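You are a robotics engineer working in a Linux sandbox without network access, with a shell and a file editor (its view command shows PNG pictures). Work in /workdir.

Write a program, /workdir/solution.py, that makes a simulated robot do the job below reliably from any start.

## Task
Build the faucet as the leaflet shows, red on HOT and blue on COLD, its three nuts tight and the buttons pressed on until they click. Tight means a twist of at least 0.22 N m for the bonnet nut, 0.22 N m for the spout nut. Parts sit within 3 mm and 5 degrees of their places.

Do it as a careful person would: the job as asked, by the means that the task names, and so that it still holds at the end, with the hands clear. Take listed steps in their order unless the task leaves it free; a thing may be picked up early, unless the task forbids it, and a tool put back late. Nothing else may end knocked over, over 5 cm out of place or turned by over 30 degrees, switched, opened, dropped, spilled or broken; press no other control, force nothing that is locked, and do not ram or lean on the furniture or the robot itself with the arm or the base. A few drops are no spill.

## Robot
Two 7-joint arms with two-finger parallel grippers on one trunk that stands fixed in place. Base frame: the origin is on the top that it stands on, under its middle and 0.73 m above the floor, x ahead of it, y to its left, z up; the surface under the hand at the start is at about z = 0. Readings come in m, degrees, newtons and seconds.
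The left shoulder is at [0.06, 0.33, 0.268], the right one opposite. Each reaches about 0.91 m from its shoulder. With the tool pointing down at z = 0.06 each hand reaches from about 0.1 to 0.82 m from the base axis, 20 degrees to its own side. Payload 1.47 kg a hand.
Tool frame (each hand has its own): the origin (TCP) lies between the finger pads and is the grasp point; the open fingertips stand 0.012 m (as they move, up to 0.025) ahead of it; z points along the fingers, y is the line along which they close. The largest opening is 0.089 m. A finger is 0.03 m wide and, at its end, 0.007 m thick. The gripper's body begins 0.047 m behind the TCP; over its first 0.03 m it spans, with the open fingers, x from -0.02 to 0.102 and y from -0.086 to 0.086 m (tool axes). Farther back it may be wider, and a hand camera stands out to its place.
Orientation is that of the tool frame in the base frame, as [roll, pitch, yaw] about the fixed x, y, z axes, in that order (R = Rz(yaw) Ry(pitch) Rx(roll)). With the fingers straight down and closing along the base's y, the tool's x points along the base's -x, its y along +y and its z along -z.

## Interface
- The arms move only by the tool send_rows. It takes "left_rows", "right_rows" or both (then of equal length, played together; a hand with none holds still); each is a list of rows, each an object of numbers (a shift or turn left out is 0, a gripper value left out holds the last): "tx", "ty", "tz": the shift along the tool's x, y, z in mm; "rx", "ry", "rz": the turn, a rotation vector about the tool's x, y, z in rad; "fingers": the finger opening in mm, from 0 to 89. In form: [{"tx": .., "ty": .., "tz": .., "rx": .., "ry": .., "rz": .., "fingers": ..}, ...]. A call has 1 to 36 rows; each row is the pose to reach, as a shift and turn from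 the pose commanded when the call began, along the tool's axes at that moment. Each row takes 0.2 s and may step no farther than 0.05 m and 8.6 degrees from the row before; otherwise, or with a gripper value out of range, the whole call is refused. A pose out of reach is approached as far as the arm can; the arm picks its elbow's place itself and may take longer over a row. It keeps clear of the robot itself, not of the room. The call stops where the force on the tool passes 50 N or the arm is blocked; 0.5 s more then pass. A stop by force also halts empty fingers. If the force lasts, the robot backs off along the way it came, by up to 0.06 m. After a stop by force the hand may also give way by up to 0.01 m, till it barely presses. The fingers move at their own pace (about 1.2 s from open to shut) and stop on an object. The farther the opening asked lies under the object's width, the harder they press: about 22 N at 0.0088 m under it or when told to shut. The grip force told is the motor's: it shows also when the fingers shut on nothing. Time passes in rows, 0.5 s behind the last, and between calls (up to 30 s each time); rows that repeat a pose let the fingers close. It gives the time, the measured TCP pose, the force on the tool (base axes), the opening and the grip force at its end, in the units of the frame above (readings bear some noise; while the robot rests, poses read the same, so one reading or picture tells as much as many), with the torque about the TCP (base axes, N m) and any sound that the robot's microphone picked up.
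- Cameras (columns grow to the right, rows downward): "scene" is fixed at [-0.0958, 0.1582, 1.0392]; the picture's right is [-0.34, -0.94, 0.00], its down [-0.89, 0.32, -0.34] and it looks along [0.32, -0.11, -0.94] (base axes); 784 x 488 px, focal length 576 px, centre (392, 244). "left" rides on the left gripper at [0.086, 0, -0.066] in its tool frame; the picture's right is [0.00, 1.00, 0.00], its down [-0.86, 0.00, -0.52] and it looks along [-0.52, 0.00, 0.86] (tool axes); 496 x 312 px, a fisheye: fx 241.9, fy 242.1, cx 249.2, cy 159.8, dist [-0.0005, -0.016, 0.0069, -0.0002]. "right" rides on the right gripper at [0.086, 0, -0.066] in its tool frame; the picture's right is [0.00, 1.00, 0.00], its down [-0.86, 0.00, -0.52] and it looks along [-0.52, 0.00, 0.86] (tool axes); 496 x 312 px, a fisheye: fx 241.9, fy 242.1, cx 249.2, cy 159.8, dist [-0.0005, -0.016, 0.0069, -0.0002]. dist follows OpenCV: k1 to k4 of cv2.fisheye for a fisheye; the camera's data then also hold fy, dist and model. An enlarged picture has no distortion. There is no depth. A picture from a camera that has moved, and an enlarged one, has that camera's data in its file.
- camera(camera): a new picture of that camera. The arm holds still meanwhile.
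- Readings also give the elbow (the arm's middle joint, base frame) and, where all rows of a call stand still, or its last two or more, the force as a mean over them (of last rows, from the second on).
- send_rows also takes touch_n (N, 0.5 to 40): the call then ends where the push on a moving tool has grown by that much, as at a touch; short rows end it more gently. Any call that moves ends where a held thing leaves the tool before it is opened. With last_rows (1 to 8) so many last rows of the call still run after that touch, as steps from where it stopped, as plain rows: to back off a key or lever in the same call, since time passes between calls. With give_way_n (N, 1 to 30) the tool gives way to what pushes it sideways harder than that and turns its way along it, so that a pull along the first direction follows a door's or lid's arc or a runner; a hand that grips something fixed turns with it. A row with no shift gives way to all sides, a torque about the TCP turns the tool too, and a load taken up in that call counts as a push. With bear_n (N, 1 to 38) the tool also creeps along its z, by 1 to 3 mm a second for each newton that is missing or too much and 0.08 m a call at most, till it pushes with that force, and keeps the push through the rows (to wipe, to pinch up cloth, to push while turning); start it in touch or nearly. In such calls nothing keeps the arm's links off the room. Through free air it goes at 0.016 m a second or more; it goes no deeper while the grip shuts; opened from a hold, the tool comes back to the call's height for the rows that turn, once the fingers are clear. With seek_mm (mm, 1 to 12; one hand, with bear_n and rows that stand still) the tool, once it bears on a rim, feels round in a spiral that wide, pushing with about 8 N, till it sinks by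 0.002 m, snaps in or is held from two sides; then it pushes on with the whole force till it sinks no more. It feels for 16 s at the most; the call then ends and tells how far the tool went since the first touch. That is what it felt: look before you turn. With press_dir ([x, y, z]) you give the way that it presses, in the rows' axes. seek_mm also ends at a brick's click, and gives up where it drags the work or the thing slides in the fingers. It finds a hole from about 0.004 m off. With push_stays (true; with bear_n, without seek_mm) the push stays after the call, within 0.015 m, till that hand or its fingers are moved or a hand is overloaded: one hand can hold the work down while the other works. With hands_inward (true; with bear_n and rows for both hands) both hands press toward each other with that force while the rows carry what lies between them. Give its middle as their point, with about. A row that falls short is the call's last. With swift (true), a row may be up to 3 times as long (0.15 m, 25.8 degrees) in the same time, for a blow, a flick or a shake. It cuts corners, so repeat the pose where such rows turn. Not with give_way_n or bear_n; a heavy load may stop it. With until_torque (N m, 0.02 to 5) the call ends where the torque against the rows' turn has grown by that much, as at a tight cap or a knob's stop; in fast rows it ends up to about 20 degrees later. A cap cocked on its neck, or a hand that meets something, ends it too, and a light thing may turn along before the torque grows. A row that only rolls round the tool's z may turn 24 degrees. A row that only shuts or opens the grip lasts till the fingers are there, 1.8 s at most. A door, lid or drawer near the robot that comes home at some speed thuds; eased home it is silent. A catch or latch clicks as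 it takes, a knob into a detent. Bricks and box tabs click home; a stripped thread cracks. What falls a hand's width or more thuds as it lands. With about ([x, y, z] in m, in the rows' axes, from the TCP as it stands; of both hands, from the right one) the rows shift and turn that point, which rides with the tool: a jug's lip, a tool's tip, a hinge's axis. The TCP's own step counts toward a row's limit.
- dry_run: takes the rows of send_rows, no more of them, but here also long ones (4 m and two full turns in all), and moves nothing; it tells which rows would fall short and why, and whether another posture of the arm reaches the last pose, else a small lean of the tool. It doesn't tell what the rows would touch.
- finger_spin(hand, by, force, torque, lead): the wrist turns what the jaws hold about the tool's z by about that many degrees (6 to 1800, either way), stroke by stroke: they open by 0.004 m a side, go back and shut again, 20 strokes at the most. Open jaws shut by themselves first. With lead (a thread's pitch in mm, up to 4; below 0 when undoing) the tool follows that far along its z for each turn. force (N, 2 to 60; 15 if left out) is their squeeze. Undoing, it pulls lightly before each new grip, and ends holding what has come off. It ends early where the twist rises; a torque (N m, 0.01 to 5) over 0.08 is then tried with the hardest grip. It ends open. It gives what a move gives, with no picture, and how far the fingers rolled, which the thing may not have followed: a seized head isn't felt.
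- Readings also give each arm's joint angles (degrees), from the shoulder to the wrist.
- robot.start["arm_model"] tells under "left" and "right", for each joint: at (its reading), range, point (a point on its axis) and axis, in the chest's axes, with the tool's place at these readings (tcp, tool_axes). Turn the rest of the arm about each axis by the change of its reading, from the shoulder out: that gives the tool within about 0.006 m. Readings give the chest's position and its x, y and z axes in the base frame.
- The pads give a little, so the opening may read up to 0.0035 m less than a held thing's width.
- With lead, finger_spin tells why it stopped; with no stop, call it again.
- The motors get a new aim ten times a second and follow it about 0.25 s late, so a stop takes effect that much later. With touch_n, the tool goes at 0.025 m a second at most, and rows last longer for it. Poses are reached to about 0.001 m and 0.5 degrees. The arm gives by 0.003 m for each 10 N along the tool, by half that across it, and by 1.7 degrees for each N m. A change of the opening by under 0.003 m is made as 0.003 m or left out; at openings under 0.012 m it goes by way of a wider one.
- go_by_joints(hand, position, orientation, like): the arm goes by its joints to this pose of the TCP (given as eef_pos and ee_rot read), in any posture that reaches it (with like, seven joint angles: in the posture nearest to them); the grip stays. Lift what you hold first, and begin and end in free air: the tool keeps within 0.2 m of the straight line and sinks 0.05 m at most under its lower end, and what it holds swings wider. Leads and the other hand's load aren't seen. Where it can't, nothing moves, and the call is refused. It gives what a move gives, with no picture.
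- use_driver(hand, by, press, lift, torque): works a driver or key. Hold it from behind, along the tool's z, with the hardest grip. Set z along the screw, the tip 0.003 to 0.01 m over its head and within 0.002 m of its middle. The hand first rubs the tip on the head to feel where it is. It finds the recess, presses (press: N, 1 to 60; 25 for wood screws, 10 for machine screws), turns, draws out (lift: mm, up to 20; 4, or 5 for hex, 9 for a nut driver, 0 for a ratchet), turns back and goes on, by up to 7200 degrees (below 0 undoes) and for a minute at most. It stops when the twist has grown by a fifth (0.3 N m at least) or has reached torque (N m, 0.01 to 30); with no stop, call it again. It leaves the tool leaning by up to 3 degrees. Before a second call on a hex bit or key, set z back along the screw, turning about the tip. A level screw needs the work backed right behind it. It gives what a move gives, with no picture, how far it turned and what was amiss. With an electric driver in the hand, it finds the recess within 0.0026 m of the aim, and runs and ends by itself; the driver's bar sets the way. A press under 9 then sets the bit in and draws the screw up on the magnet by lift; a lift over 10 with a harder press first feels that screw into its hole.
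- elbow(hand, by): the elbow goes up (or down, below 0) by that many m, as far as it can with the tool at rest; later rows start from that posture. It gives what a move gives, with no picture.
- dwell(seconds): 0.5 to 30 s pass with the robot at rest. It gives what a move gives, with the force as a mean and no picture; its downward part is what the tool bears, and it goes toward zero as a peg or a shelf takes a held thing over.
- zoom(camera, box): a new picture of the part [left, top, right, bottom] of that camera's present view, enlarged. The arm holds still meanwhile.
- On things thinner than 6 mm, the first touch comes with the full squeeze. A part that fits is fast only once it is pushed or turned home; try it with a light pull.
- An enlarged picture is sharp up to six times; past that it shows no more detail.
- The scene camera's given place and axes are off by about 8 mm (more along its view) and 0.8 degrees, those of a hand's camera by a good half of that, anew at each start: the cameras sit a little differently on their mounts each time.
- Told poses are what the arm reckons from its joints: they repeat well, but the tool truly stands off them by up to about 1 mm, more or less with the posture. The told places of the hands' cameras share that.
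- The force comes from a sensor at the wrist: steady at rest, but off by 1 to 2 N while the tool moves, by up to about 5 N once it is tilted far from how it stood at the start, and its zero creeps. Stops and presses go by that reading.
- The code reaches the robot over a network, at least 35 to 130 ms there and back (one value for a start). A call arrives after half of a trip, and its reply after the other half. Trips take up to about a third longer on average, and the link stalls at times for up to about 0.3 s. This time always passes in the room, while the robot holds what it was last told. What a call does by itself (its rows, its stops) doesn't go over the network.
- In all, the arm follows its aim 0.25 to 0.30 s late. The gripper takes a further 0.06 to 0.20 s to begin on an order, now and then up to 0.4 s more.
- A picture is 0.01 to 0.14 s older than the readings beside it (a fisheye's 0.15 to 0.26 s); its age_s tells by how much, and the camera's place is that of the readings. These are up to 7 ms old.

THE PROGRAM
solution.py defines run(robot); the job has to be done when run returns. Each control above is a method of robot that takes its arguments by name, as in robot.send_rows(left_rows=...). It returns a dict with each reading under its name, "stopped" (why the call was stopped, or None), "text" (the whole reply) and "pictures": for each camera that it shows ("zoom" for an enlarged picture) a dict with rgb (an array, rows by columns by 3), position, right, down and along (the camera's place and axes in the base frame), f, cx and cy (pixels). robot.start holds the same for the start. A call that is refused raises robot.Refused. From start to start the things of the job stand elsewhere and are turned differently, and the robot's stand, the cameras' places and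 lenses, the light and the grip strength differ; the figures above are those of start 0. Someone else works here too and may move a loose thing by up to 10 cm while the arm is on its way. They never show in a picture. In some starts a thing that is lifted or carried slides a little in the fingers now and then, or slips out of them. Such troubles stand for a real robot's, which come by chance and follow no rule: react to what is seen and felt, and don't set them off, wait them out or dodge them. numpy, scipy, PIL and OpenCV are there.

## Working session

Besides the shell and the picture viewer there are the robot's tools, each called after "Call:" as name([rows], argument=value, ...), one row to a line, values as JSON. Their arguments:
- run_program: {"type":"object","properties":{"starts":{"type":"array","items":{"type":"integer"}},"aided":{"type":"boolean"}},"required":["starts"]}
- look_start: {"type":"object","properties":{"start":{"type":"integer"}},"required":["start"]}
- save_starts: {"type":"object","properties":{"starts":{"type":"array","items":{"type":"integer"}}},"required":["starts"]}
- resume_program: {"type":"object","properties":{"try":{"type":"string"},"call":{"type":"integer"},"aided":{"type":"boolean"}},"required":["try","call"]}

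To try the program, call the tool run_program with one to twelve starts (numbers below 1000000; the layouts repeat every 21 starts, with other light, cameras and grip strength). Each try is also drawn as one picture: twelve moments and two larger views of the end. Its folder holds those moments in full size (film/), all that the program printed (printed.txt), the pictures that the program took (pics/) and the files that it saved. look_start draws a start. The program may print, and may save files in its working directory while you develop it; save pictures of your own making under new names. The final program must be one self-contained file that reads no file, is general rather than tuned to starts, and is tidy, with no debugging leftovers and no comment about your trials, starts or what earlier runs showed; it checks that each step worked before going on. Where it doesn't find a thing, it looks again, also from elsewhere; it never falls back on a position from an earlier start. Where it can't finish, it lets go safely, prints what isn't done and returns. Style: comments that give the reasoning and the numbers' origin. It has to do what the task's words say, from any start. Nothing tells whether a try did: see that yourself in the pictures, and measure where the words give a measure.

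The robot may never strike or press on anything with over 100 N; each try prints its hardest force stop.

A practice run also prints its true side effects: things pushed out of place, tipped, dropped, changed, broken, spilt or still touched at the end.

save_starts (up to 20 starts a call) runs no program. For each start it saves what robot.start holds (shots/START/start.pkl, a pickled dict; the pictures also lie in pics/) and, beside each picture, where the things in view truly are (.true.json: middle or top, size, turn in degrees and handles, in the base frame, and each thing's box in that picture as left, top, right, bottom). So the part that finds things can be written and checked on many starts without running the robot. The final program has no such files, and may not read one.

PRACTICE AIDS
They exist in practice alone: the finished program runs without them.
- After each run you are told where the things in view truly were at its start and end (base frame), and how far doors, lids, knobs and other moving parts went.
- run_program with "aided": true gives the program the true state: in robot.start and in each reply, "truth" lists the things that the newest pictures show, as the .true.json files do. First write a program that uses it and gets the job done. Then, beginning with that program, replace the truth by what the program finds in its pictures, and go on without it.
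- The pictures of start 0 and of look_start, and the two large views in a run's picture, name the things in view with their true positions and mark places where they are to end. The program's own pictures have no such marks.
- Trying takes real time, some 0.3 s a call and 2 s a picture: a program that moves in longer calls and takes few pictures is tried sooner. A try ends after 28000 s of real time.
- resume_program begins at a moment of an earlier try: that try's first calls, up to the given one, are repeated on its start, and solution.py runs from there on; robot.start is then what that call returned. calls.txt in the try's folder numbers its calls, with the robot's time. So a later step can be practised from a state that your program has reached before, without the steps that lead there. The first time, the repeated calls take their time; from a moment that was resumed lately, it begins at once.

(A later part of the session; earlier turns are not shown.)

View /workdir/v/a.png

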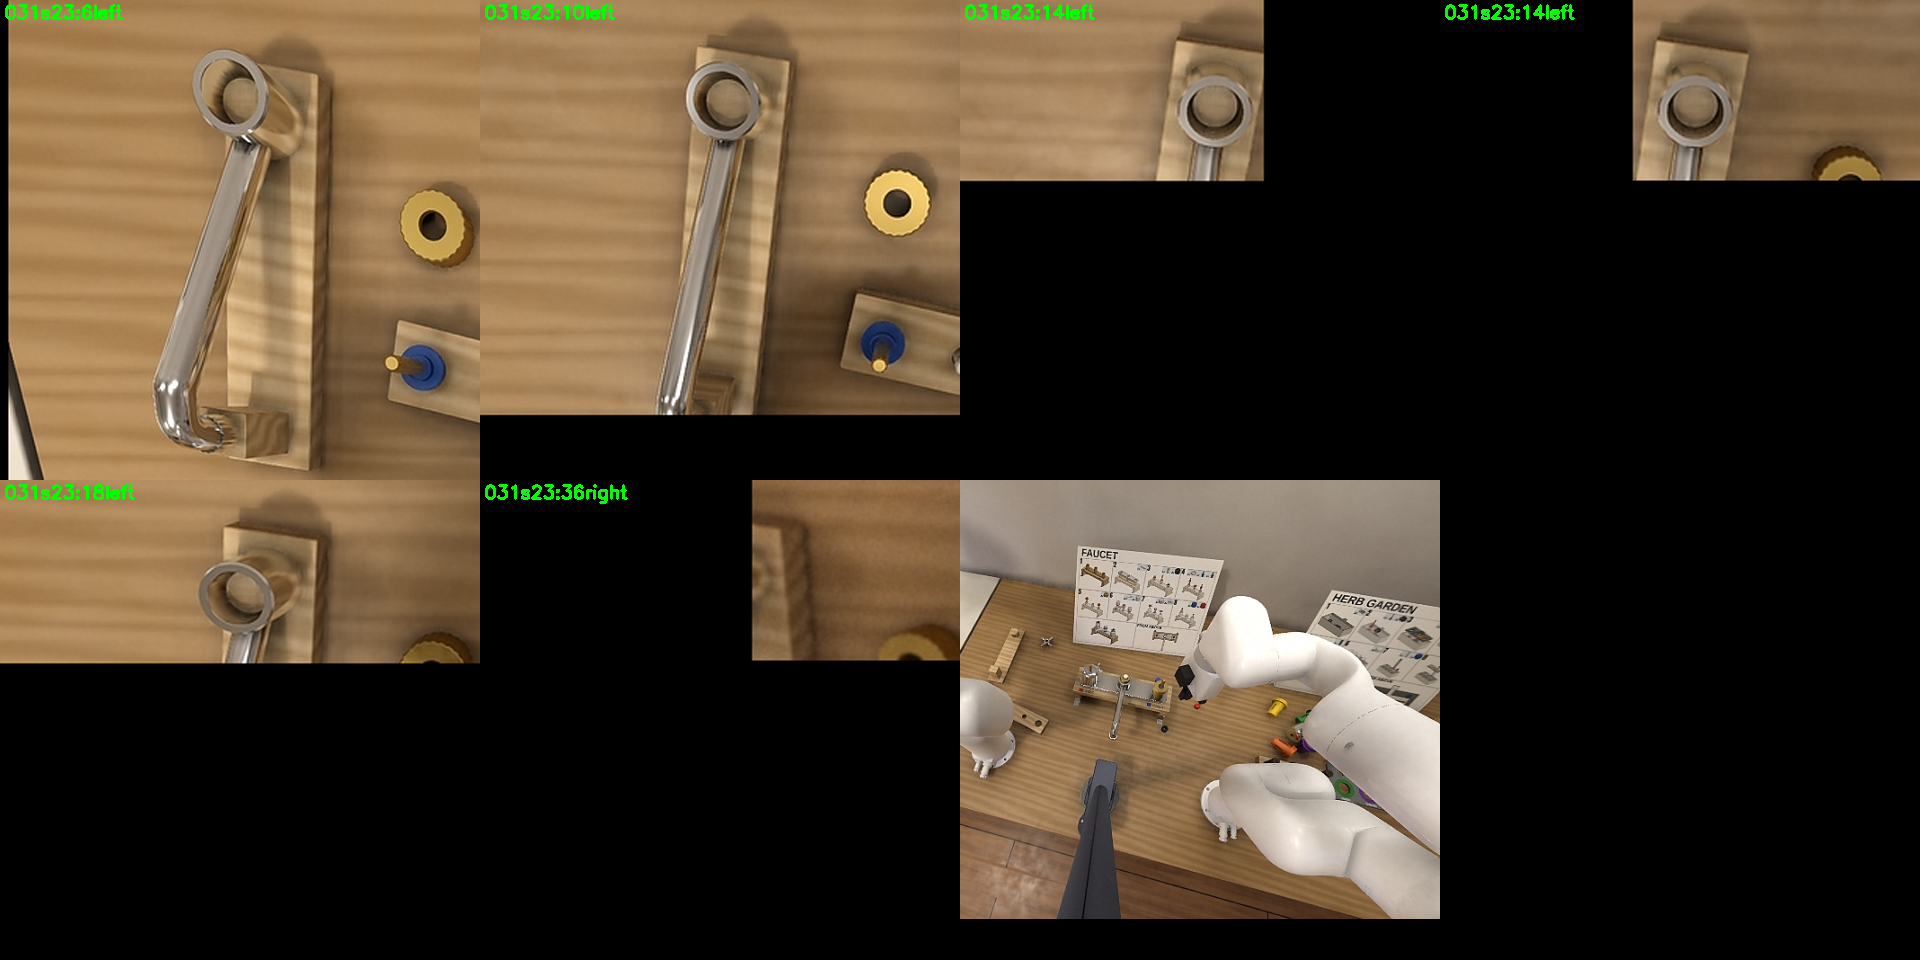

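```bash
cd /workdir && ls src tools && wc -l src/*.py
```

```text
src:
00_head.py
10_vision.py
20_kit.py
30_room.py
35_holds.py
40_arm.py
45_bench.py
50_job.py
90_run.py
dev.py
dev_drop.py
dev_run.py
dev_survey.py
dev_x.py

tools:
an1.py
an2.py
an3.py
an4.py
an5.py
an6.py
build.sh
devlib.py
geo.py
last.sh
mont.py
off.py
ortho_scene.py
sec.sh
strip_log.py
sub.py
t1.py
t10.py
t11.py
t12.py
t13.py
t14.py
t15.py
t16.py
t17.py
t2.py
t3.py
t4.py
t5.py
t6.py
t7.py
t8.py
t9.py
truth.py
   67 src/00_head.py
  334 src/10_vision.py
  134 src/20_kit.py
   84 src/30_room.py
   75 src/35_holds.py
  223 src/40_arm.py
  153 src/45_bench.py
  448 src/50_job.py
   12 src/90_run.py
   71 src/dev.py
   40 src/dev_drop.py
   21 src/dev_run.py
   23 src/dev_survey.py
   40 src/dev_x.py
 1725 total
```

```bash
cd /workdir && cat src/00_head.py src/10_vision.py
```

```text
"""Builds the two-handle faucet in the order of its leaflet.

Lengths are in mm and angles in degrees, unless a name or comment says otherwise.
"""
from collections import namedtuple
from itertools import compress, product

import cv2
import numpy as np
from scipy import ndimage
from scipy.linalg import block_diag
from scipy.optimize import least_squares
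from scipy.spatial.transform import Rotation

UP = np.array([0.0, 0.0, 1.0])


class Trouble(Exception):
    """A step did not work out; the text says what was seen or felt."""


class Dropped(Trouble):
    """A held part has left the fingers."""


def unit(v):
    return v / np.linalg.norm(v, axis=-1, keepdims=True)


def wrap(angle, period=360.0):
    return (angle + period / 2) % period - period / 2


def heading(angle):
    a = np.radians(angle)
    return np.stack([np.cos(a), np.sin(a), 0 * a], -1)


def bearing(v):
    return np.degrees(np.arctan2(v[..., 1], v[..., 0]))


def flat(v):
    """Horizontal length of a vector."""
    return np.hypot(v[..., 0], v[..., 1])


def at_height(point, z):
    return np.array([point[0], point[1], z], float)


def turn(rotvec):
    return cv2.Rodrigues(np.array(rotvec, float))[0]


def yawed(angle):
    return turn(np.radians(angle) * UP)


def angle_between(a, b):
    return np.degrees(np.arccos(np.clip(a @ b, -1, 1)))


def frame_around(axis):
    """Columns: two directions across the axis, then the axis."""
    first = unit(np.cross([0.0, 1.0, 0.0] if abs(axis[1]) < 0.9 else [1.0, 0.0, 0.0], axis))
    return np.column_stack([first, np.cross(axis, first), axis])


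# ---------------------------------------------------------------- pictures and outline fits

WOOD = np.array([160.0, 125.0, 83.0])  # the table's usual colour, by which each camera is balanced


class View:
    """An enlarged (distortion-free) picture, corrected for its camera's mount and colour cast."""

    def __init__(self, picture, mount, gains):
        u, _, vt = np.linalg.svd([picture["right"], picture["down"], picture["along"]])
        self.told = u @ vt, 1000 * np.array(picture["position"])
        self.rgb = picture["rgb"]
        self.f = picture["f"]
        self.centre = np.array([picture["cx"], picture["cy"]]) - 0.5  # as an array index
        self.fields = {}
        self.correct(mount, gains)

    def correct(self, mount, gains):
        self.axes, self.eye = mounted(self.told, mount)
        self.gains = gains

    def project(self, points):
        q = (points - self.eye) @ self.axes.T
        return q[..., :2] / np.maximum(q[..., 2:], 1.0) * self.f + self.centre

    def ray(self, pixel):
        return unit(np.append((pixel - self.centre) / self.f, 1.0) @ self.axes)

    def px_per_mm(self, point):
        return self.f / max((point - self.eye) @ self.axes[2], 1.0)

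    def inside(self, pixels, border=2):
        size = np.array(self.rgb.shape[1::-1])
        return np.all((pixels >= border) & (pixels < size - 1 - border), axis=-1)

    def trace(self, points, tangents):
        """Pixels of outline points, and the outline's normal at each."""
        pixels = self.project(points)
        along = unit(self.project(points + 0.1 * tangents) - pixels + 1e-12)
        return pixels, np.stack([along[..., 1], -along[..., 0]], -1)

    def colours(self, points):
        pixels = self.project(points)
        return sample(self.rgb, pixels)[self.inside(pixels)] if len(points) else np.zeros((0, 3))

    def share(self, colour, points):
        """The share of the points that show this colour. The limits lie about halfway from the
        wood's colour to each paint's."""
        raw = self.colours(points)
        r, g, b = (raw * self.gains).T
        glare = raw[:, 0] > 240  # red saturates first, so that brass turns pale yellow
        grey = (g > 0.72 * r) & (g < 1.15 * r) & (b > 0.6 * r) & (b < 1.15 * g)
        match = {"red": (g < 0.6 * r) & (b > 0.45 * g) & (b < 1.3 * g), "blue": (b > r) & (g > 0.75 * r) & (b > g),
                 "black": grey & (r < 85), "white": grey & (r > 100) & (b > 0.66 * r), "chrome": grey,
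                 "brass": (b < np.where(glare, 0.85, 0.57) * g) & (g > 0.66 * r) & (g < 1.15 * r)}[colour]
        return match.sum() / max(len(points), 1)

    def coarse_edges(self, point, cell):
        """The edge field in cells of about that many mm at the point, and its scale."""
        scale = min(1.0, 2.0 ** (round(-2 * np.log2(cell * self.px_per_mm(point))) / 2))
        if scale not in self.fields:
            small = cv2.resize(self.rgb, None, fx=scale, fy=scale, interpolation=cv2.INTER_AREA)
            self.fields[scale] = edge_field(*gradients(small, 0.8), 0.04)
        return self.fields[scale], scale

    def busy(self, point, radius, cell):
        """Whether there are clear edges near the point, which bare wood does not have."""
        field, scale = self.coarse_edges(point, cell)
        half = int(radius * self.px_per_mm(point) * scale)
        left, top = np.maximum(self.project(point) * scale - half, 0).astype(int)
        return np.sum(flat(field[top:top + 2 * half, left:left + 2 * half]) > 0.6) > 25


def mounted(told, mount):
    """Camera axes and place; mount is a shift and a rotation vector in the camera's axes."""
    axes, eye = told
    return turn(mount[3:]).T @ axes, eye + mount[:3] @ axes


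def sample(image, pixels):
    grid = np.float32(pixels).reshape(-1, pixels.shape[-2], 2)
    values = cv2.remap(image, grid, None, cv2.INTER_LINEAR, borderMode=cv2.BORDER_REPLICATE)
    return values.reshape(pixels.shape[:-1] + image.shape[2:])


def gradients(rgb, blur):
    """Gradients of log colour, so that an edge counts alike in shade and in glare."""
    image = cv2.GaussianBlur(np.log(np.float32(rgb) + 20), (0, 0), blur)
    return cv2.Sobel(image, -1, 1, 0) / 8, cv2.Sobel(image, -1, 0, 1) / 8


def edge_field(gx, gy, floor):
    """Cosine and sine of twice the edge direction, fading out below the floor's contrast.

    Summed along an outline this gives near 1 for true edges and near 0 for clutter, whichever
    side is brighter. That matters for chrome, whose look changes with every viewpoint."""
    xx, yy, xy = (gx * gx).sum(-1), (gy * gy).sum(-1), (gx * gy).sum(-1)
    return np.stack([xx - yy, 2 * xy], -1) / (xx + yy + floor ** 2)[..., None]


def doubled(normals):
    x, y = normals[..., 0], normals[..., 1]
    return np.stack([x * x - y * y, 2 * x * y], -1)


class Shape:
    """A turned piece: its half section as (radius, height over the foot), and the corners of
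    that section that show as sharp rims."""

    GRID = 10  # cells per mm of the section's raster
    SIGHT = np.r_[np.arange(0.5, 4, 0.3), np.arange(4, 70, 1.0)]  # steps along a line of sight

    def __init__(self, section, rims=()):
        section = np.array(section, float)
        self.radius, self.height = section.max(0)
        self.bottom = section[:, 1].min()
        cells = np.int32((section - [0, self.bottom]) * self.GRID)
        self.solid = np.zeros(cells.max(0)[::-1] + 1, np.uint8)
        cv2.fillPoly(self.solid, [cells], 1)
        self.rims, self.tangents = np.zeros((2, 0, 3))
        for radius, z in section[list(rims)]:
            angles = np.linspace(0, 360, int(np.clip(5 * radius, 32, 80)), endpoint=False)
            self.rims = np.vstack([self.rims, radius * heading(angles) + z * UP])
            self.tangents = np.vstack([self.tangents, heading(angles + 90)])
        stretches = list(zip(section, np.roll(section, -1, 0)))
        # The section runs over the top outward, so a falling upright stretch is an outer wall.
        self.walls = [(a[0], b[1], a[1]) for a, b in stretches if a[0] == b[0] and a[1] - b[1] > 3.5]
        around = heading(np.arange(0, 360, 20.0))
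        self.skin = np.vstack([radius * around + z * UP for a, b in stretches
                               if np.hypot(*(b - a)) > 2.5 for radius, z in [(a + b) / 2] if radius])

    def silhouettes(self, eye):
        """Points along the outer walls where the line of sight grazes them."""
        lines = [np.zeros((0, 3))]
        for radius, low, high in self.walls:
            if flat(eye) > 1.5 * radius:
                heights = np.linspace(low + 1, high - 1, int(np.clip((high - low) * 0.8, 3, 50)))
                for side in (-1, 1):
                    angle = bearing(eye) + side * np.degrees(np.arccos(radius / flat(eye)))
                    lines.append((radius + 0.01) * heading(angle) + heights[:, None] * UP)
        return np.vstack(lines)

    def shows(self, points, eye):
        """Which points the piece itself does not hide from the eye."""
        sight = points[:, None] + self.SIGHT[:, None] * unit(eye - points)[:, None]
        cells = [(sight[..., 2] - self.bottom) * self.GRID, flat(sight) * self.GRID + 1.5]
        return ~ndimage.map_coordinates(self.solid, cells, order=0).any(1)


class Model:
    """A rigid thing: turned pieces, each as (shape, foot, axis), and straight edges (from, to)."""

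    def __init__(self, *pieces, edges=()):
        self.pieces = [(shape, np.array(foot, float), frame_around(unit(np.array(axis, float))))
                       for shape, foot, axis in pieces]
        self.edges = []
        for a, b in np.array(edges, float).reshape(-1, 2, 3):
            points = np.linspace(a, b, int(np.linalg.norm(b - a) / 2.5))
            self.edges.append((points, 0 * points + unit(b - a)))

    @classmethod
    def turned(cls, section, rims):
        return cls((Shape(section, rims), (0, 0, 0), UP))

    def hub(self):
        """Its first piece, which is round about its axis."""
        return Model((self.pieces[0][0], (0, 0, 0), UP))

    def in_sight(self, foot, frame, eye):
        for shape, place, axes in self.pieces:
            place, axes = foot + frame @ place, frame @ axes
            yield shape, place, axes, (eye - place) @ axes

    def outline(self, foot, frame, eye):
        """Points and tangents of the edges that show from the eye."""
        lines = [(foot + points @ frame.T, tangents @ frame.T) for points, tangents in self.edges]
        for shape, place, axes, own_eye in self.in_sight(foot, frame, eye):
            walls = shape.silhouettes(own_eye)
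            points, tangents = np.vstack([shape.rims, walls]), np.vstack([shape.tangents, 0 * walls + UP])
            seen = shape.shows(points, own_eye)
            lines.append((place + points[seen] @ axes.T, tangents[seen] @ axes.T))
        return [np.vstack(column) for column in zip(*lines)]

    def surface(self, foot, frame, eye):
        """Points on the faces that show from the eye."""
        return np.vstack([place + shape.skin[shape.shows(shape.skin, own_eye)] @ axes.T
                          for shape, place, axes, own_eye in self.in_sight(foot, frame, eye)])


# foot is a model's origin, and the columns of frame are its axes. A score near 1 means that the
# picture has an edge all along the outline; chance gives less than 0.3.
Fit = namedtuple("Fit", "score foot frame")
LEVEL = np.eye(3)
ON_ITS_PLANE = np.diag([20.0, 20.0, 0.3])


def by_score(fit):
    return fit.score


def best_shift(view, points, tangents, reach, cell):
    """The shift in pixels, up to reach mm, that lays an outline best on the edges, and its score."""
    middle = points.mean(0)
    field, scale = view.coarse_edges(middle, cell)
    pixels, normals = view.trace(points, tangents)
    span = int(min(reach * view.px_per_mm(middle) * scale, 300)) + 1
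    near = view.inside(pixels, -span / scale)
    if not near.any():
        return np.zeros(2), 0.0
    cells = np.round((pixels[near] + 0.5) * scale - 0.5).astype(int)
    corner, size = cells.min(0), np.ptp(cells, axis=0) + 1
    kernel = np.zeros((size[1], size[0], 2), np.float32)
    np.add.at(kernel, tuple((cells - corner).T[::-1]), doubled(normals[near]))
    patch = cv2.warpAffine(field, np.column_stack([np.eye(2), span - corner]), (size + 2 * span).tolist())
    _, total, _, place = cv2.minMaxLoc(cv2.matchTemplate(patch, kernel, cv2.TM_CCORR))
    return (np.array(place) - span) / scale, total / len(points)


def shift_onto(view, points, tangents, reach, cell, slack=ON_ITS_PLANE, start=0.0):
    """best_shift as a move in space: of all moves that look the same, the one the slack favours."""
    middle = points.mean(0)
    shift, score = best_shift(view, points, tangents, reach, cell)
    ray, stiffness = view.ray(view.project(middle) + shift), np.linalg.inv(slack)
    along, offset = ray @ stiffness, (view.eye - middle + start) @ stiffness
    return view.eye - middle - ray * (offset @ along) / (along @ along), score


def nearest_edges(gx, gy, pixels, normals, window):
    """Offsets along the normals to the strongest nearby edges, and whether there are any."""
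    offsets = np.arange(-window, window + 0.1, 0.5)
    line = pixels[:, None] + offsets[:, None] * normals[:, None]
    nx, ny = normals[:, None, :1], normals[:, None, 1:]
    strength = np.linalg.norm(sample(gx, line) * nx + sample(gy, line) * ny, axis=-1)
    peak = np.zeros(strength.shape, bool)
    peak[:, 1:-1] = (strength[:, 1:-1] > strength[:, :-2]) & (strength[:, 1:-1] >= strength[:, 2:])
    merit = peak * np.minimum(strength, 0.05) * np.exp(-(offsets / window) ** 2)
    best = np.clip(merit.argmax(1), 1, len(offsets) - 2)
    before, top, after = (strength[np.arange(len(best)), best + k] for k in (-1, 0, 1))
    vertex = 0.25 * (before - after) / np.minimum(before - 2 * top + after, -1e-9)
    return offsets[best] + np.clip(vertex, -0.25, 0.25), merit.max(1) > 0.008


def fit_outline(view, model, foot, frame=LEVEL, reach=8.0, slack=ON_ITS_PLANE, turns=(), hidden=None):
    """Fits a model to a picture, starting within reach of the given foot.

    The rows of slack are how far the foot may be off in three directions; turns are the axes about
    which the thing may be turned; hidden tells which points something else covers."""
    def visible():
        points, tangents = model.outline(foot, frame, view.eye)
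        keep = view.inside(view.project(points), -10) & ~(hidden(points) if hidden else np.False_)
        return points[keep], tangents[keep]

    expected, stiffness = foot, np.linalg.inv(slack)
    for span in (reach, min(reach, 2.0)):
        points, tangents = visible()
        if len(points) < 10:
            return Fit(0.0, foot, frame)
        foot = foot + shift_onto(view, points, tangents, span, 0.4, slack, foot - expected)[0]
    gx, gy = gradients(view.rgb, 1.1)
    scale = view.px_per_mm(foot)
    # Edge errors hang together along a rim, so each point counts as good to only 1.5 px.
    prior = 1.5 * block_diag(stiffness.T, np.eye(len(turns)) / 20)
    for window in (0.7, 0.55, 0.4, 0.3, 0.25):
        points, tangents = visible()
        if len(points) < 10:
            return Fit(0.0, foot, frame)
        pixels, normals = view.trace(points, tangents)
        window = np.clip(round(window * scale), 2, 20)
        offsets, found = nearest_edges(gx, gy, pixels, normals, window)
        found &= view.inside(pixels)
        middle = points.mean(0)
        motions = list(np.eye(3)) + [np.radians(np.cross(axis, points - middle)) for axis in turns]
        jacobian = np.column_stack([((view.project(points + 0.1 * m) - pixels) * normals).sum(1) * 10
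                                    for m in motions])
        pull = prior.T @ prior @ np.r_[expected - foot, np.zeros(len(turns))]
        step = np.zeros(len(prior))
        for _ in range(4):
            weight = found / (1 + ((offsets - jacobian @ step) / (0.35 * window)) ** 2)
            step = np.linalg.solve(jacobian.T * weight @ jacobian + prior.T @ prior,
                                   jacobian.T @ (weight * offsets) + pull)
        tip = turn(np.radians(step[3:] @ np.reshape(turns, (-1, 3))))
        foot, frame = middle + tip @ (foot - middle) + step[:3], tip @ frame
    agreement = (sample(edge_field(gx, gy, 0.015), pixels) * doubled(normals)).sum(1)
    whole = len(model.outline(foot, frame, view.eye)[0])
    # A few points at the picture's border can match by chance, so they count as half the outline.
    return Fit(float(agreement @ view.inside(pixels)) / max(len(points), whole / 2), foot, frame)


def scan(views, model, stances, spots, reach, cell=0.8):
    """Tries a model in each stance (a frame, and the foot's place over the spot) around each spot.

    Gives the best match for each spot and view."""
    matches = []
    frame, offset = stances[0]
    middles = spots + np.median(model.outline(offset, frame, 1000 * UP)[0][:, 2]) * UP
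    for view in views:
        near = view.inside(view.project(middles), -reach * view.px_per_mm(middles[0]) / 2)
        for spot, middle in zip(spots[near], middles[near]):
            if view.busy(middle, reach + 10, cell):
                tries = []
                for frame, offset in stances:
                    move, score = shift_onto(view, *model.outline(spot + offset, frame, view.eye), reach, cell)
                    tries.append(Fit(score, spot + offset + move, frame))
                matches.append((max(tries, key=by_score), view))
    return matches


def distinct(matches, apart, count):
    """The best matches that lie apart from one another."""
    kept = []
    for match in sorted(matches, key=lambda match: -match[0].score):
        if len(kept) < count and all(flat(match[0].foot - other[0].foot) > apart for other in kept):
            kept.append(match)
    return kept


def support(views, model, fit, reach):
    """A fit's score over all the views, each of which may show but a part of the thing."""
    shares, scores = [], []
    for view in views:
        points, tangents = model.outline(fit.foot, fit.frame, view.eye)
        seen = view.inside(view.project(points))
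        if seen.sum() > 25:
            shares.append(seen.mean())
            scores.append(best_shift(view, points[seen], tangents[seen], reach, 0.8)[1])
    return np.dot(shares, scores) / max(sum(shares), 1.0)


def grid(xs, ys, spacing):
    """Spots on the table that cover those ranges."""
    x, y = np.meshgrid(*[np.arange(low, high + spacing / 2, spacing) for low, high in (xs, ys)])
    return np.column_stack([x.ravel(), y.ravel(), 0 * x.ravel()])
```

```bash
cd /workdir && cat src/20_kit.py src/30_room.py src/35_holds.py
```

```text
# ---------------------------------------------------------------- the kit

# All sections were measured by fitting circles to enlarged pictures from several sides. The posts'
# heights count from their tops.
SIDE_POST = Shape([(10.25, -20), (10.25, -1.45), (11.55, 0), (13.75, 0), (15, -1.4), (15, -20)], (1, 2, 3, 4))
CENTRE_POST = Shape([(6.72, -20), (6.72, -1.65), (8.2, 0), (12.5, 0), (14.05, -1.8), (14.05, -20)], (1, 2, 3, 4))
POST_SPACING = 102.0
POST_TOP = {1: 109.2, 0: 125.0, -1: 109.2}  # left, centre and right
POST = {side: Model((SIDE_POST if side else CENTRE_POST, (0, 0, 0), UP)) for side in POST_TOP}
BODY = Model(*[(SIDE_POST if side else CENTRE_POST, (0, side * POST_SPACING, top - POST_TOP[0]), UP)
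               for side, top in POST_TOP.items()])

PLATE_HOLE, PLATE_END_HOLE = (Shape([(r + 1.5, 0), (r, 1.5), (r, 13.2), (r + 0.8, 14), (26, 14), (26, 0)], range(4))
                              for r in (14.6, 15.5))
PLATE = Model((PLATE_HOLE, (0, 0, 0), UP), *[(PLATE_END_HOLE, (x, 0, 0), UP) for x in (-POST_SPACING, POST_SPACING)],
              edges=[((-115, y, 13), (115, y, 13)) for y in (-27, 27)]
              + [((x, -14, 13), (x, 14, 13)) for x in (-129, 129)])

SPOUT_HUB = Shape([(15.9, 0), (14.5, 1.4), (14.5, 30.2), (15.2, 31), (18.6, 31), (19.4, 29.8), (19.4, 0)], range(7))
SPOUT_RISE = 0.385  # of its tube, which points at a spot 16 mm up the hub's axis
# The tube is 9 in radius, but mirrors the table from 6.5 outward, where its clearest edges are.
SPOUT = Model((SPOUT_HUB, (0, 0, 0), UP), *[(Shape([(0, end), (r, end), (r, end - 62), (0, end - 62)]), (0, 0, 16),
                                             (1, 0, SPOUT_RISE)) for r in (6.5, 9) for end in (88, 150)])

HANDLE_HUB = Shape([(6.2, 0), (4.6, 1.5), (4.6, 15.4), (4.9, 16), (9.3, 16), (10.5, 14.4), (10.5, 1), (9.8, 0)],
                   (0, 1, 3, 4, 5, 7))
HANDLE_ARM = Shape([(0, 28), (3.3, 28), (4.8, 26.5), (4.8, 22.5), (3.6, 20), (3.6, 12), (0, 12)], (1,))
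HANDLE = Model((HANDLE_HUB, (0, 0, 0), UP), *[(HANDLE_ARM, (0, 0, 9), heading(a)) for a in (0.0, 90.0, 180.0, 270.0)])

DIVERTER = Model.turned([(0, 34), (5.2, 34), (6.2, 32.9), (6.2, 27.3), (6.2, 26.1), (6.2, 7.2), (6.2, 6), (6.2, 1.6),
                         (4.6, 0), (0, 0)], range(1, 9))
SEAL = Model.turned([(5.3, 0), (4.4, 1), (4.4, 13.4), (4.8, 14), (8.7, 14), (9.5, 12.8), (9.5, 1.6), (8.1, 0)],
                    (0, 3, 4, 5, 6, 7))
RING = Model.turned([(15.6, 0), (14.35, 1.2), (14.35, 7.2), (15.1, 8), (19.3, 8), (20, 7.2), (20, 0)], range(7))
CARTRIDGE = Model.turned([(0, 64), (3.3, 64), (4, 62.5), (4, 31), (6.6, 31), (7.5, 30), (7.5, 25.5), (12.3, 25.5),
                          (13, 24.7), (13, 22), (9.7, 22), (9.7, 1.6), (8.1, 0), (0, 0)], (1, 4, 5, 7, 8, 9, 11, 12))
BONNET_NUT = Model.turned([(16.5, 0), (15.2, 1.3), (15.2, 13), (8.1, 13), (8.1, 17), (18.4, 17), (19, 16), (19, 0)],
                          (0, 1, 3, 4, 6, 7))
SHROUD = Model.turned([(21.8, 0), (20.3, 1.5), (20.3, 46), (5.2, 46), (5.2, 50), (14, 48.6), (22.3, 45.8), (24, 43),
                       (24, 0)], (0, 1, 4, 6, 8))
SPOUT_NUT = Model.turned([(15.7, 0), (14.3, 1.4), (14.3, 16), (0, 16), (0, 22), (10, 21.5), (16.9, 20.3), (18.3, 18.4),
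                          (18.3, 0)], (0, 1, 6, 7, 8))
BUTTON = Model.turned([(5.8, 0), (4.6, 1.2), (4.6, 8), (0, 8), (0, 12), (7, 12), (8.5, 9.8), (8.5, 0)], (0, 1, 5, 6, 7))

# The leaflet stands behind the faucet and leans back by 28 degrees.
LEAFLET_WIDTH, LEAFLET_TOP = 430.0, 270.0
LEAFLET_RISE = np.array([np.tan(np.radians(28)), 0.0, 1.0])  # per mm of height


def leaflet_model(ends, sides, height):
    """The leaflet's foot line between two values of y, and its rising edges at those of sides."""
    return Model(edges=[[(0, y, 0) for y in ends]] + [[(0, y, 0), (0, y, 0) + height * LEAFLET_RISE] for y in sides])


# hull: upright cylinders (x, z, radius, height) that contain the part
# period: the turn after which it looks the same, or 0 if it is round
# tips: how far over its foot the fingertips stay, clear of what it goes into
# share: how much of its length a hand covers that passes it on to the other hand
# widths: between the jaws, at its top and at its foot
# entry, stop, seat: the foot's height where it meets what it goes on, where the hand can lower it
#     no further, and where it ends up; all found by touch
Kind = namedtuple("Kind", "model colour hull period tips share widths entry stop seat")
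KINDS = {
    "plate": Kind(PLATE, "chrome", [(x, 0, 28, 14) for x in np.linspace(-104, 104, 9)], 180,
                  5, 6, (54, 54), 125, 63, 63),
    "diverter": Kind(DIVERTER, "white", [(0, 0, 6.5, 34)], 0, 22, 14, (12.4, 12.4), 125, 103, 99),
    "seal": Kind(SEAL, "black", [(0, 0, 9.5, 14)], 0, 7, 6, (19, 19), 109.2, 102.2, 73),
    "ring": Kind(RING, "white", [(0, 0, 20, 8)], 0, 1.5, 6.5, (40, 40), 133, 77, 77),
    "cartridge": Kind(CARTRIDGE, None, [(0, 0, 9.7, 22), (0, 22, 13, 4), (0, 26, 4, 38)], 0,
                      38, 19, (8.5, 19.4), 109.2, 87, 87),
    "bonnet nut": Kind(BONNET_NUT, "brass", [(0, 0, 19.5, 17)], 0, 3, 13, (38.5, 38.5), 151, 108, 101.3),
    "spout": Kind(SPOUT, "chrome", [(0, 0, 19.5, 31)] + [(x, 2 + SPOUT_RISE * x, 12, 26) for x in range(30, 171, 14)],
                  360, 29, 0, (18, 18), 133, 85, 85),
    "shroud": Kind(SHROUD, "chrome", [(0, 0, 24, 50)], 0, 20, 26, (48, 48), 151, 77, 77),
    "spout nut": Kind(SPOUT_NUT, "chrome", [(0, 0, 19, 22)], 0, 8, 14, (37.5, 37.5), 133, 124, 117),
    "handle": Kind(HANDLE, "chrome", [(0, 0, 28, 16)], 90, 2.5, 13, (42, 42), 151, 127, 127),
    "button": Kind(BUTTON, None, [(0, 0, 8.5, 12)], 0, 3, 5, (17, 17), 151, 143.5, 143.5),
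}
TOP, FOOT = 0, 1  # the ends of a part


class Part:
    def __init__(self, kind_name, post="centre"):
        self.kind_name, self.kind, self.post = kind_name, KINDS[kind_name], post
        self.name = kind_name if post == "centre" else post + " " + kind_name
        self.colour = self.kind.colour or {"hot": "red", "cold": "blue"}[post]
        self.radius = max(radius for _, _, radius, _ in self.kind.hull)
        self.height = max(z + height for x, z, _, height in self.kind.hull if abs(x) < 1)
        self.foot = None  # the middle of its underside; None while it is held or missing
        self.frame = LEVEL
        self.last_place = None
        self.failed_yaws = []  # of the grasps that did not get it
        self.done = False

    @property
    def axis(self):
        return self.frame[:, 2]

    @property
    def middle(self):
        return self.foot + self.height / 2 * self.axis

    @property
    def yaw(self):
        return bearing(self.frame[:, 0])

    @property
    def top(self):
        return max(top for _, _, top, *_ in self.prisms())

    def hull_points(self):
        """In the part's own axes."""
        around = heading(np.arange(0, 360, 30.0))
        return np.vstack([[x, 0, z + rise] + radius * around
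                          for x, z, radius, height in self.kind.hull for rise in (0, height)])

    def prisms(self):
        prisms = []
        for x, z, radius, height in self.kind.hull:
            middle = self.foot + self.frame @ [x, 0, z + height / 2]
            top = middle[2] + height / 2 * abs(self.axis[2]) + radius * flat(self.axis)
            prisms.append(prism(middle, top, radius, bearing(self.axis), height * flat(self.axis)))
        return prisms


def parts_in_order():
    """The leaflet's steps 2 to 8; the body of step 1 already stands on its stand."""
    def pair(kind_name):
        return [Part(kind_name, "hot"), Part(kind_name, "cold")]

    return [Part("plate"), Part("diverter"), *pair("seal"), *pair("cartridge"), Part("ring"), *pair("bonnet nut"),
            Part("spout"), *pair("shroud"), Part("spout nut"), *pair("handle"), *pair("button")]


# ---------------------------------------------------------------- the hand and the room around it

DOWNWARD = np.diag([1.0, -1.0, -1.0])


class Pose(namedtuple("Pose", "tcp yaw lean roll", defaults=(0.0, 0.0))):
    """A tool pose, counted from straight down: yaw is the bearing of the camera's side, lean
    raises that side and roll tips the line of the jaws."""

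    @classmethod
    def of(cls, tcp, axes):
        _, _, z, w = Rotation.from_matrix(DOWNWARD @ axes).as_quat()
        yaw = wrap(-2 * np.degrees(np.arctan2(z, w)))
        roll, lean, _ = Rotation.from_matrix(DOWNWARD @ yawed(-yaw) @ axes).as_rotvec(degrees=True)
        return cls(tcp, yaw, lean, roll)

    @property
    def axes(self):
        return yawed(self.yaw) @ DOWNWARD @ turn(np.radians([self.roll, self.lean, 0]))

    def moved(self, shift):
        return self._replace(tcp=self.tcp + shift)

    def at_height(self, z):
        return self._replace(tcp=at_height(self.tcp, z))


CAMERA_PLACE = np.array([86.0, 0.0, -66.0])
CAMERA_AXES = np.array([[0, 1, 0], [-0.8567, 0, -0.5158], [-0.5158, 0, 0.8567]])


def fingertip(gap):
    """How far the tips stand ahead of the TCP: they swing on 55 mm links, from 12 mm when open."""
    return np.sqrt(55.0 ** 2 - (gap / 2 - 8.9) ** 2) - 30.0


def box_points(xs, ys, zs, spacing=12.0):
    """Points on the twelve edges of a box."""
    ticks = [np.linspace(a, b, int(abs(b - a) / spacing) + 2) for a, b in (xs, ys, zs)]
    grid = np.stack(np.meshgrid(*ticks), -1).reshape(-1, 3)
    ends = sum(np.isclose(grid[:, k], t[0]) * 1 + np.isclose(grid[:, k], t[-1]) for k, t in enumerate(ticks))
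    return grid[ends >= 2]


def hand_points(gap):
    """The gripper's outline in tool axes, as measured in side views of it."""
    tip, half = fingertip(gap), gap / 2
    link = min(half + 52, 87)
    finger = np.vstack([box_points((-15, 15), (half, half + 7), (tip - 10, tip), 8),
                        box_points((-15, 15), (half, half + 13), (tip - 40, tip - 11)),
                        [(x, half + y, tip - z) for x in (-14, 0, 14) for y, z in ((19, 42), (23, 48), (28, 54))],
                        box_points((-8, 8), (half + 33, link), (tip - 85, tip - 59), 8)])
    wrist = [radius * heading(np.arange(0, 360, 20.0)) - depth * UP
             for radius, depth in ((42, 150), (52, 170), (48, 220), (48, 290))]
    return np.vstack([finger, finger * [1, -1, 1], *wrist,
                      box_points((-27, 27), (-50, 50), (-100, -45), 18),
                      box_points((-57, -35), (-20, 20), (-125, -80), 18),
                      box_points((72, 107), (-18, 18), (-105, -60), 18)])


def prism(centre, top, radius=0.0, yaw=0.0, length=0.0, width=0.0):
    """Something that stands on the table: a box in plan, rounded off by the radius."""
    return [centre[0], centre[1], top, radius, *heading(yaw)[:2], length / 2, width / 2]


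def plan_distances(points, prisms):
    x, y, _, radius, cos, sin, along, across = np.transpose(prisms)
    dx, dy = points[..., :1] - x, points[..., 1:2] - y
    u, v = abs(dx * cos + dy * sin) - along, abs(dy * cos - dx * sin) - across
    return np.hypot(np.maximum(u, 0), np.maximum(v, 0)) + np.minimum(np.maximum(u, v), 0) - radius


def clearance(points, prisms):
    """The least distance of the points from the prisms; below zero they are inside one."""
    above = points[..., 2:] - np.transpose(prisms)[2]
    return np.maximum(plan_distances(points, prisms), above).min()


def rise_needed(points, prisms, margin):
    """How far the points must go up to pass over the prisms."""
    over = plan_distances(points, prisms) < margin
    return np.where(over, np.transpose(prisms)[2] + margin - points[..., 2:], -np.inf).max()


# ---------------------------------------------------------------- ways to hold a part

class Hold(namedtuple("Hold", "part foot frame width end spare")):
    """A part's pose in tool axes, the end that the jaws cover, and how far the fingers could draw
    back and still hold it."""

    @classmethod
    def at(cls, part, axes, point, pad, width, end, spare):
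        """From the tool's axes and a point, both in the part's own axes, and that point's place on
        the pads: (aside, back from the tips)."""
        return cls(part, [pad[0], 0, fingertip(width) - pad[1]] - point @ axes, axes.T, width, end, spare)

    @property
    def pitch(self):
        """The angle between the fingers and the part's axis, at the end that they cover."""
        return angle_between(self.frame[:, 2], UP if self.end == FOOT else -UP)

    @property
    def ready(self):
        """Whether the hand can fit the part as it holds it."""
        return self.end == TOP and self.pitch < 34

    def tool(self, foot, frame):
        """The tool's pose with the part in that pose."""
        axes = frame @ self.frame.T
        return Pose.of(foot - axes @ self.foot, axes)


def grip_angles(part):
    """Bearings of the camera's side around the part's axis at which the jaws find it square."""
    return {"plate": (0, 180), "handle": range(0, 360, 45)}.get(part.kind_name, range(0, 360, 15))


def end_hold(part, end, angle, pitch, cover=None):
    """A hold on one end: along the axis at pitch 0, and from the side at 90. The camera then is at
    that end too, out of the other hand's way."""
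    kind, sideways = part.kind, abs(pitch) > 34
    width = 56 if part.kind_name == "handle" and angle % 90 == 0 else kind.widths[end]  # on two knobs, not four
    cover = cover or (kind.share if sideways or end == FOOT else part.height - kind.tips)
    if sideways:  # the fingers' edge crosses the axis, and their tips go 10 mm past it
        cover -= 15 * abs(np.cos(np.radians(pitch)))
        pad, spare = (-15, 10), 7.5 if cover > 3.5 else -1
    else:  # a leaning hand takes the part near the low corner of its pads, which reaches deepest
        cover -= 5 * abs(np.sin(np.radians(pitch)))
        pad, spare = (np.clip(-pitch / 2, -8, 8), 0), cover - 3.5
    axes = (DOWNWARD if end == FOOT else LEVEL) @ Pose(None, angle, pitch).axes
    return Hold.at(part, axes, (cover if end == FOOT else part.height - cover) * UP, pad, width, end, spare)


def tube_hold(part, roll, pitch):
    """The pads hold only 0.05 N m about the line of the jaws, so the spout is taken by its tube,
    within 21 mm of its balance point, which is 91 mm from the hub. One hand holds it for fitting
    with the camera over the hub; there is room for the other one towards the nozzle."""
    along = unit(np.array([1.0, 0.0, SPOUT_RISE]))
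    if roll:
        axes, distance, end = turn(np.radians(roll) * along) @ Pose(None, 0, pitch + 21).axes, 107, FOOT
    else:
        axes, distance, end = Pose(None, 180, pitch).axes, 70, TOP
    return Hold.at(part, axes, np.array([distance, 0, 16 + SPOUT_RISE * distance]), (0, 14), 18, end, 10)


def table_holds(part):
    """The holds that a hand from above may get on a part as it lies."""
    leans, down = (0, 8, -8, 16, -16, 24, -24, 32, -32), -UP @ part.frame
    if part.kind_name == "spout":
        holds = [tube_hold(part, roll, lean) for roll in range(-120, 121, 15) for lean in leans if not 0 < abs(roll) < 45]
    else:
        holds = []
        for end, angle in product((TOP, FOOT), grip_angles(part)):
            x, y, z = end_hold(part, end, angle, 0).frame @ down
            plumb = np.degrees(np.arctan2(x, z)) * (z < 0.99)  # the pitch at which the hand is most upright
            holds += [end_hold(part, end, angle, plumb + lean) for lean in leans if -33 < plumb + lean < 100]
    return [hold for hold in holds if abs(hold.frame[1] @ down) < 0.45 and hold.frame[2] @ down > 0.8]
```

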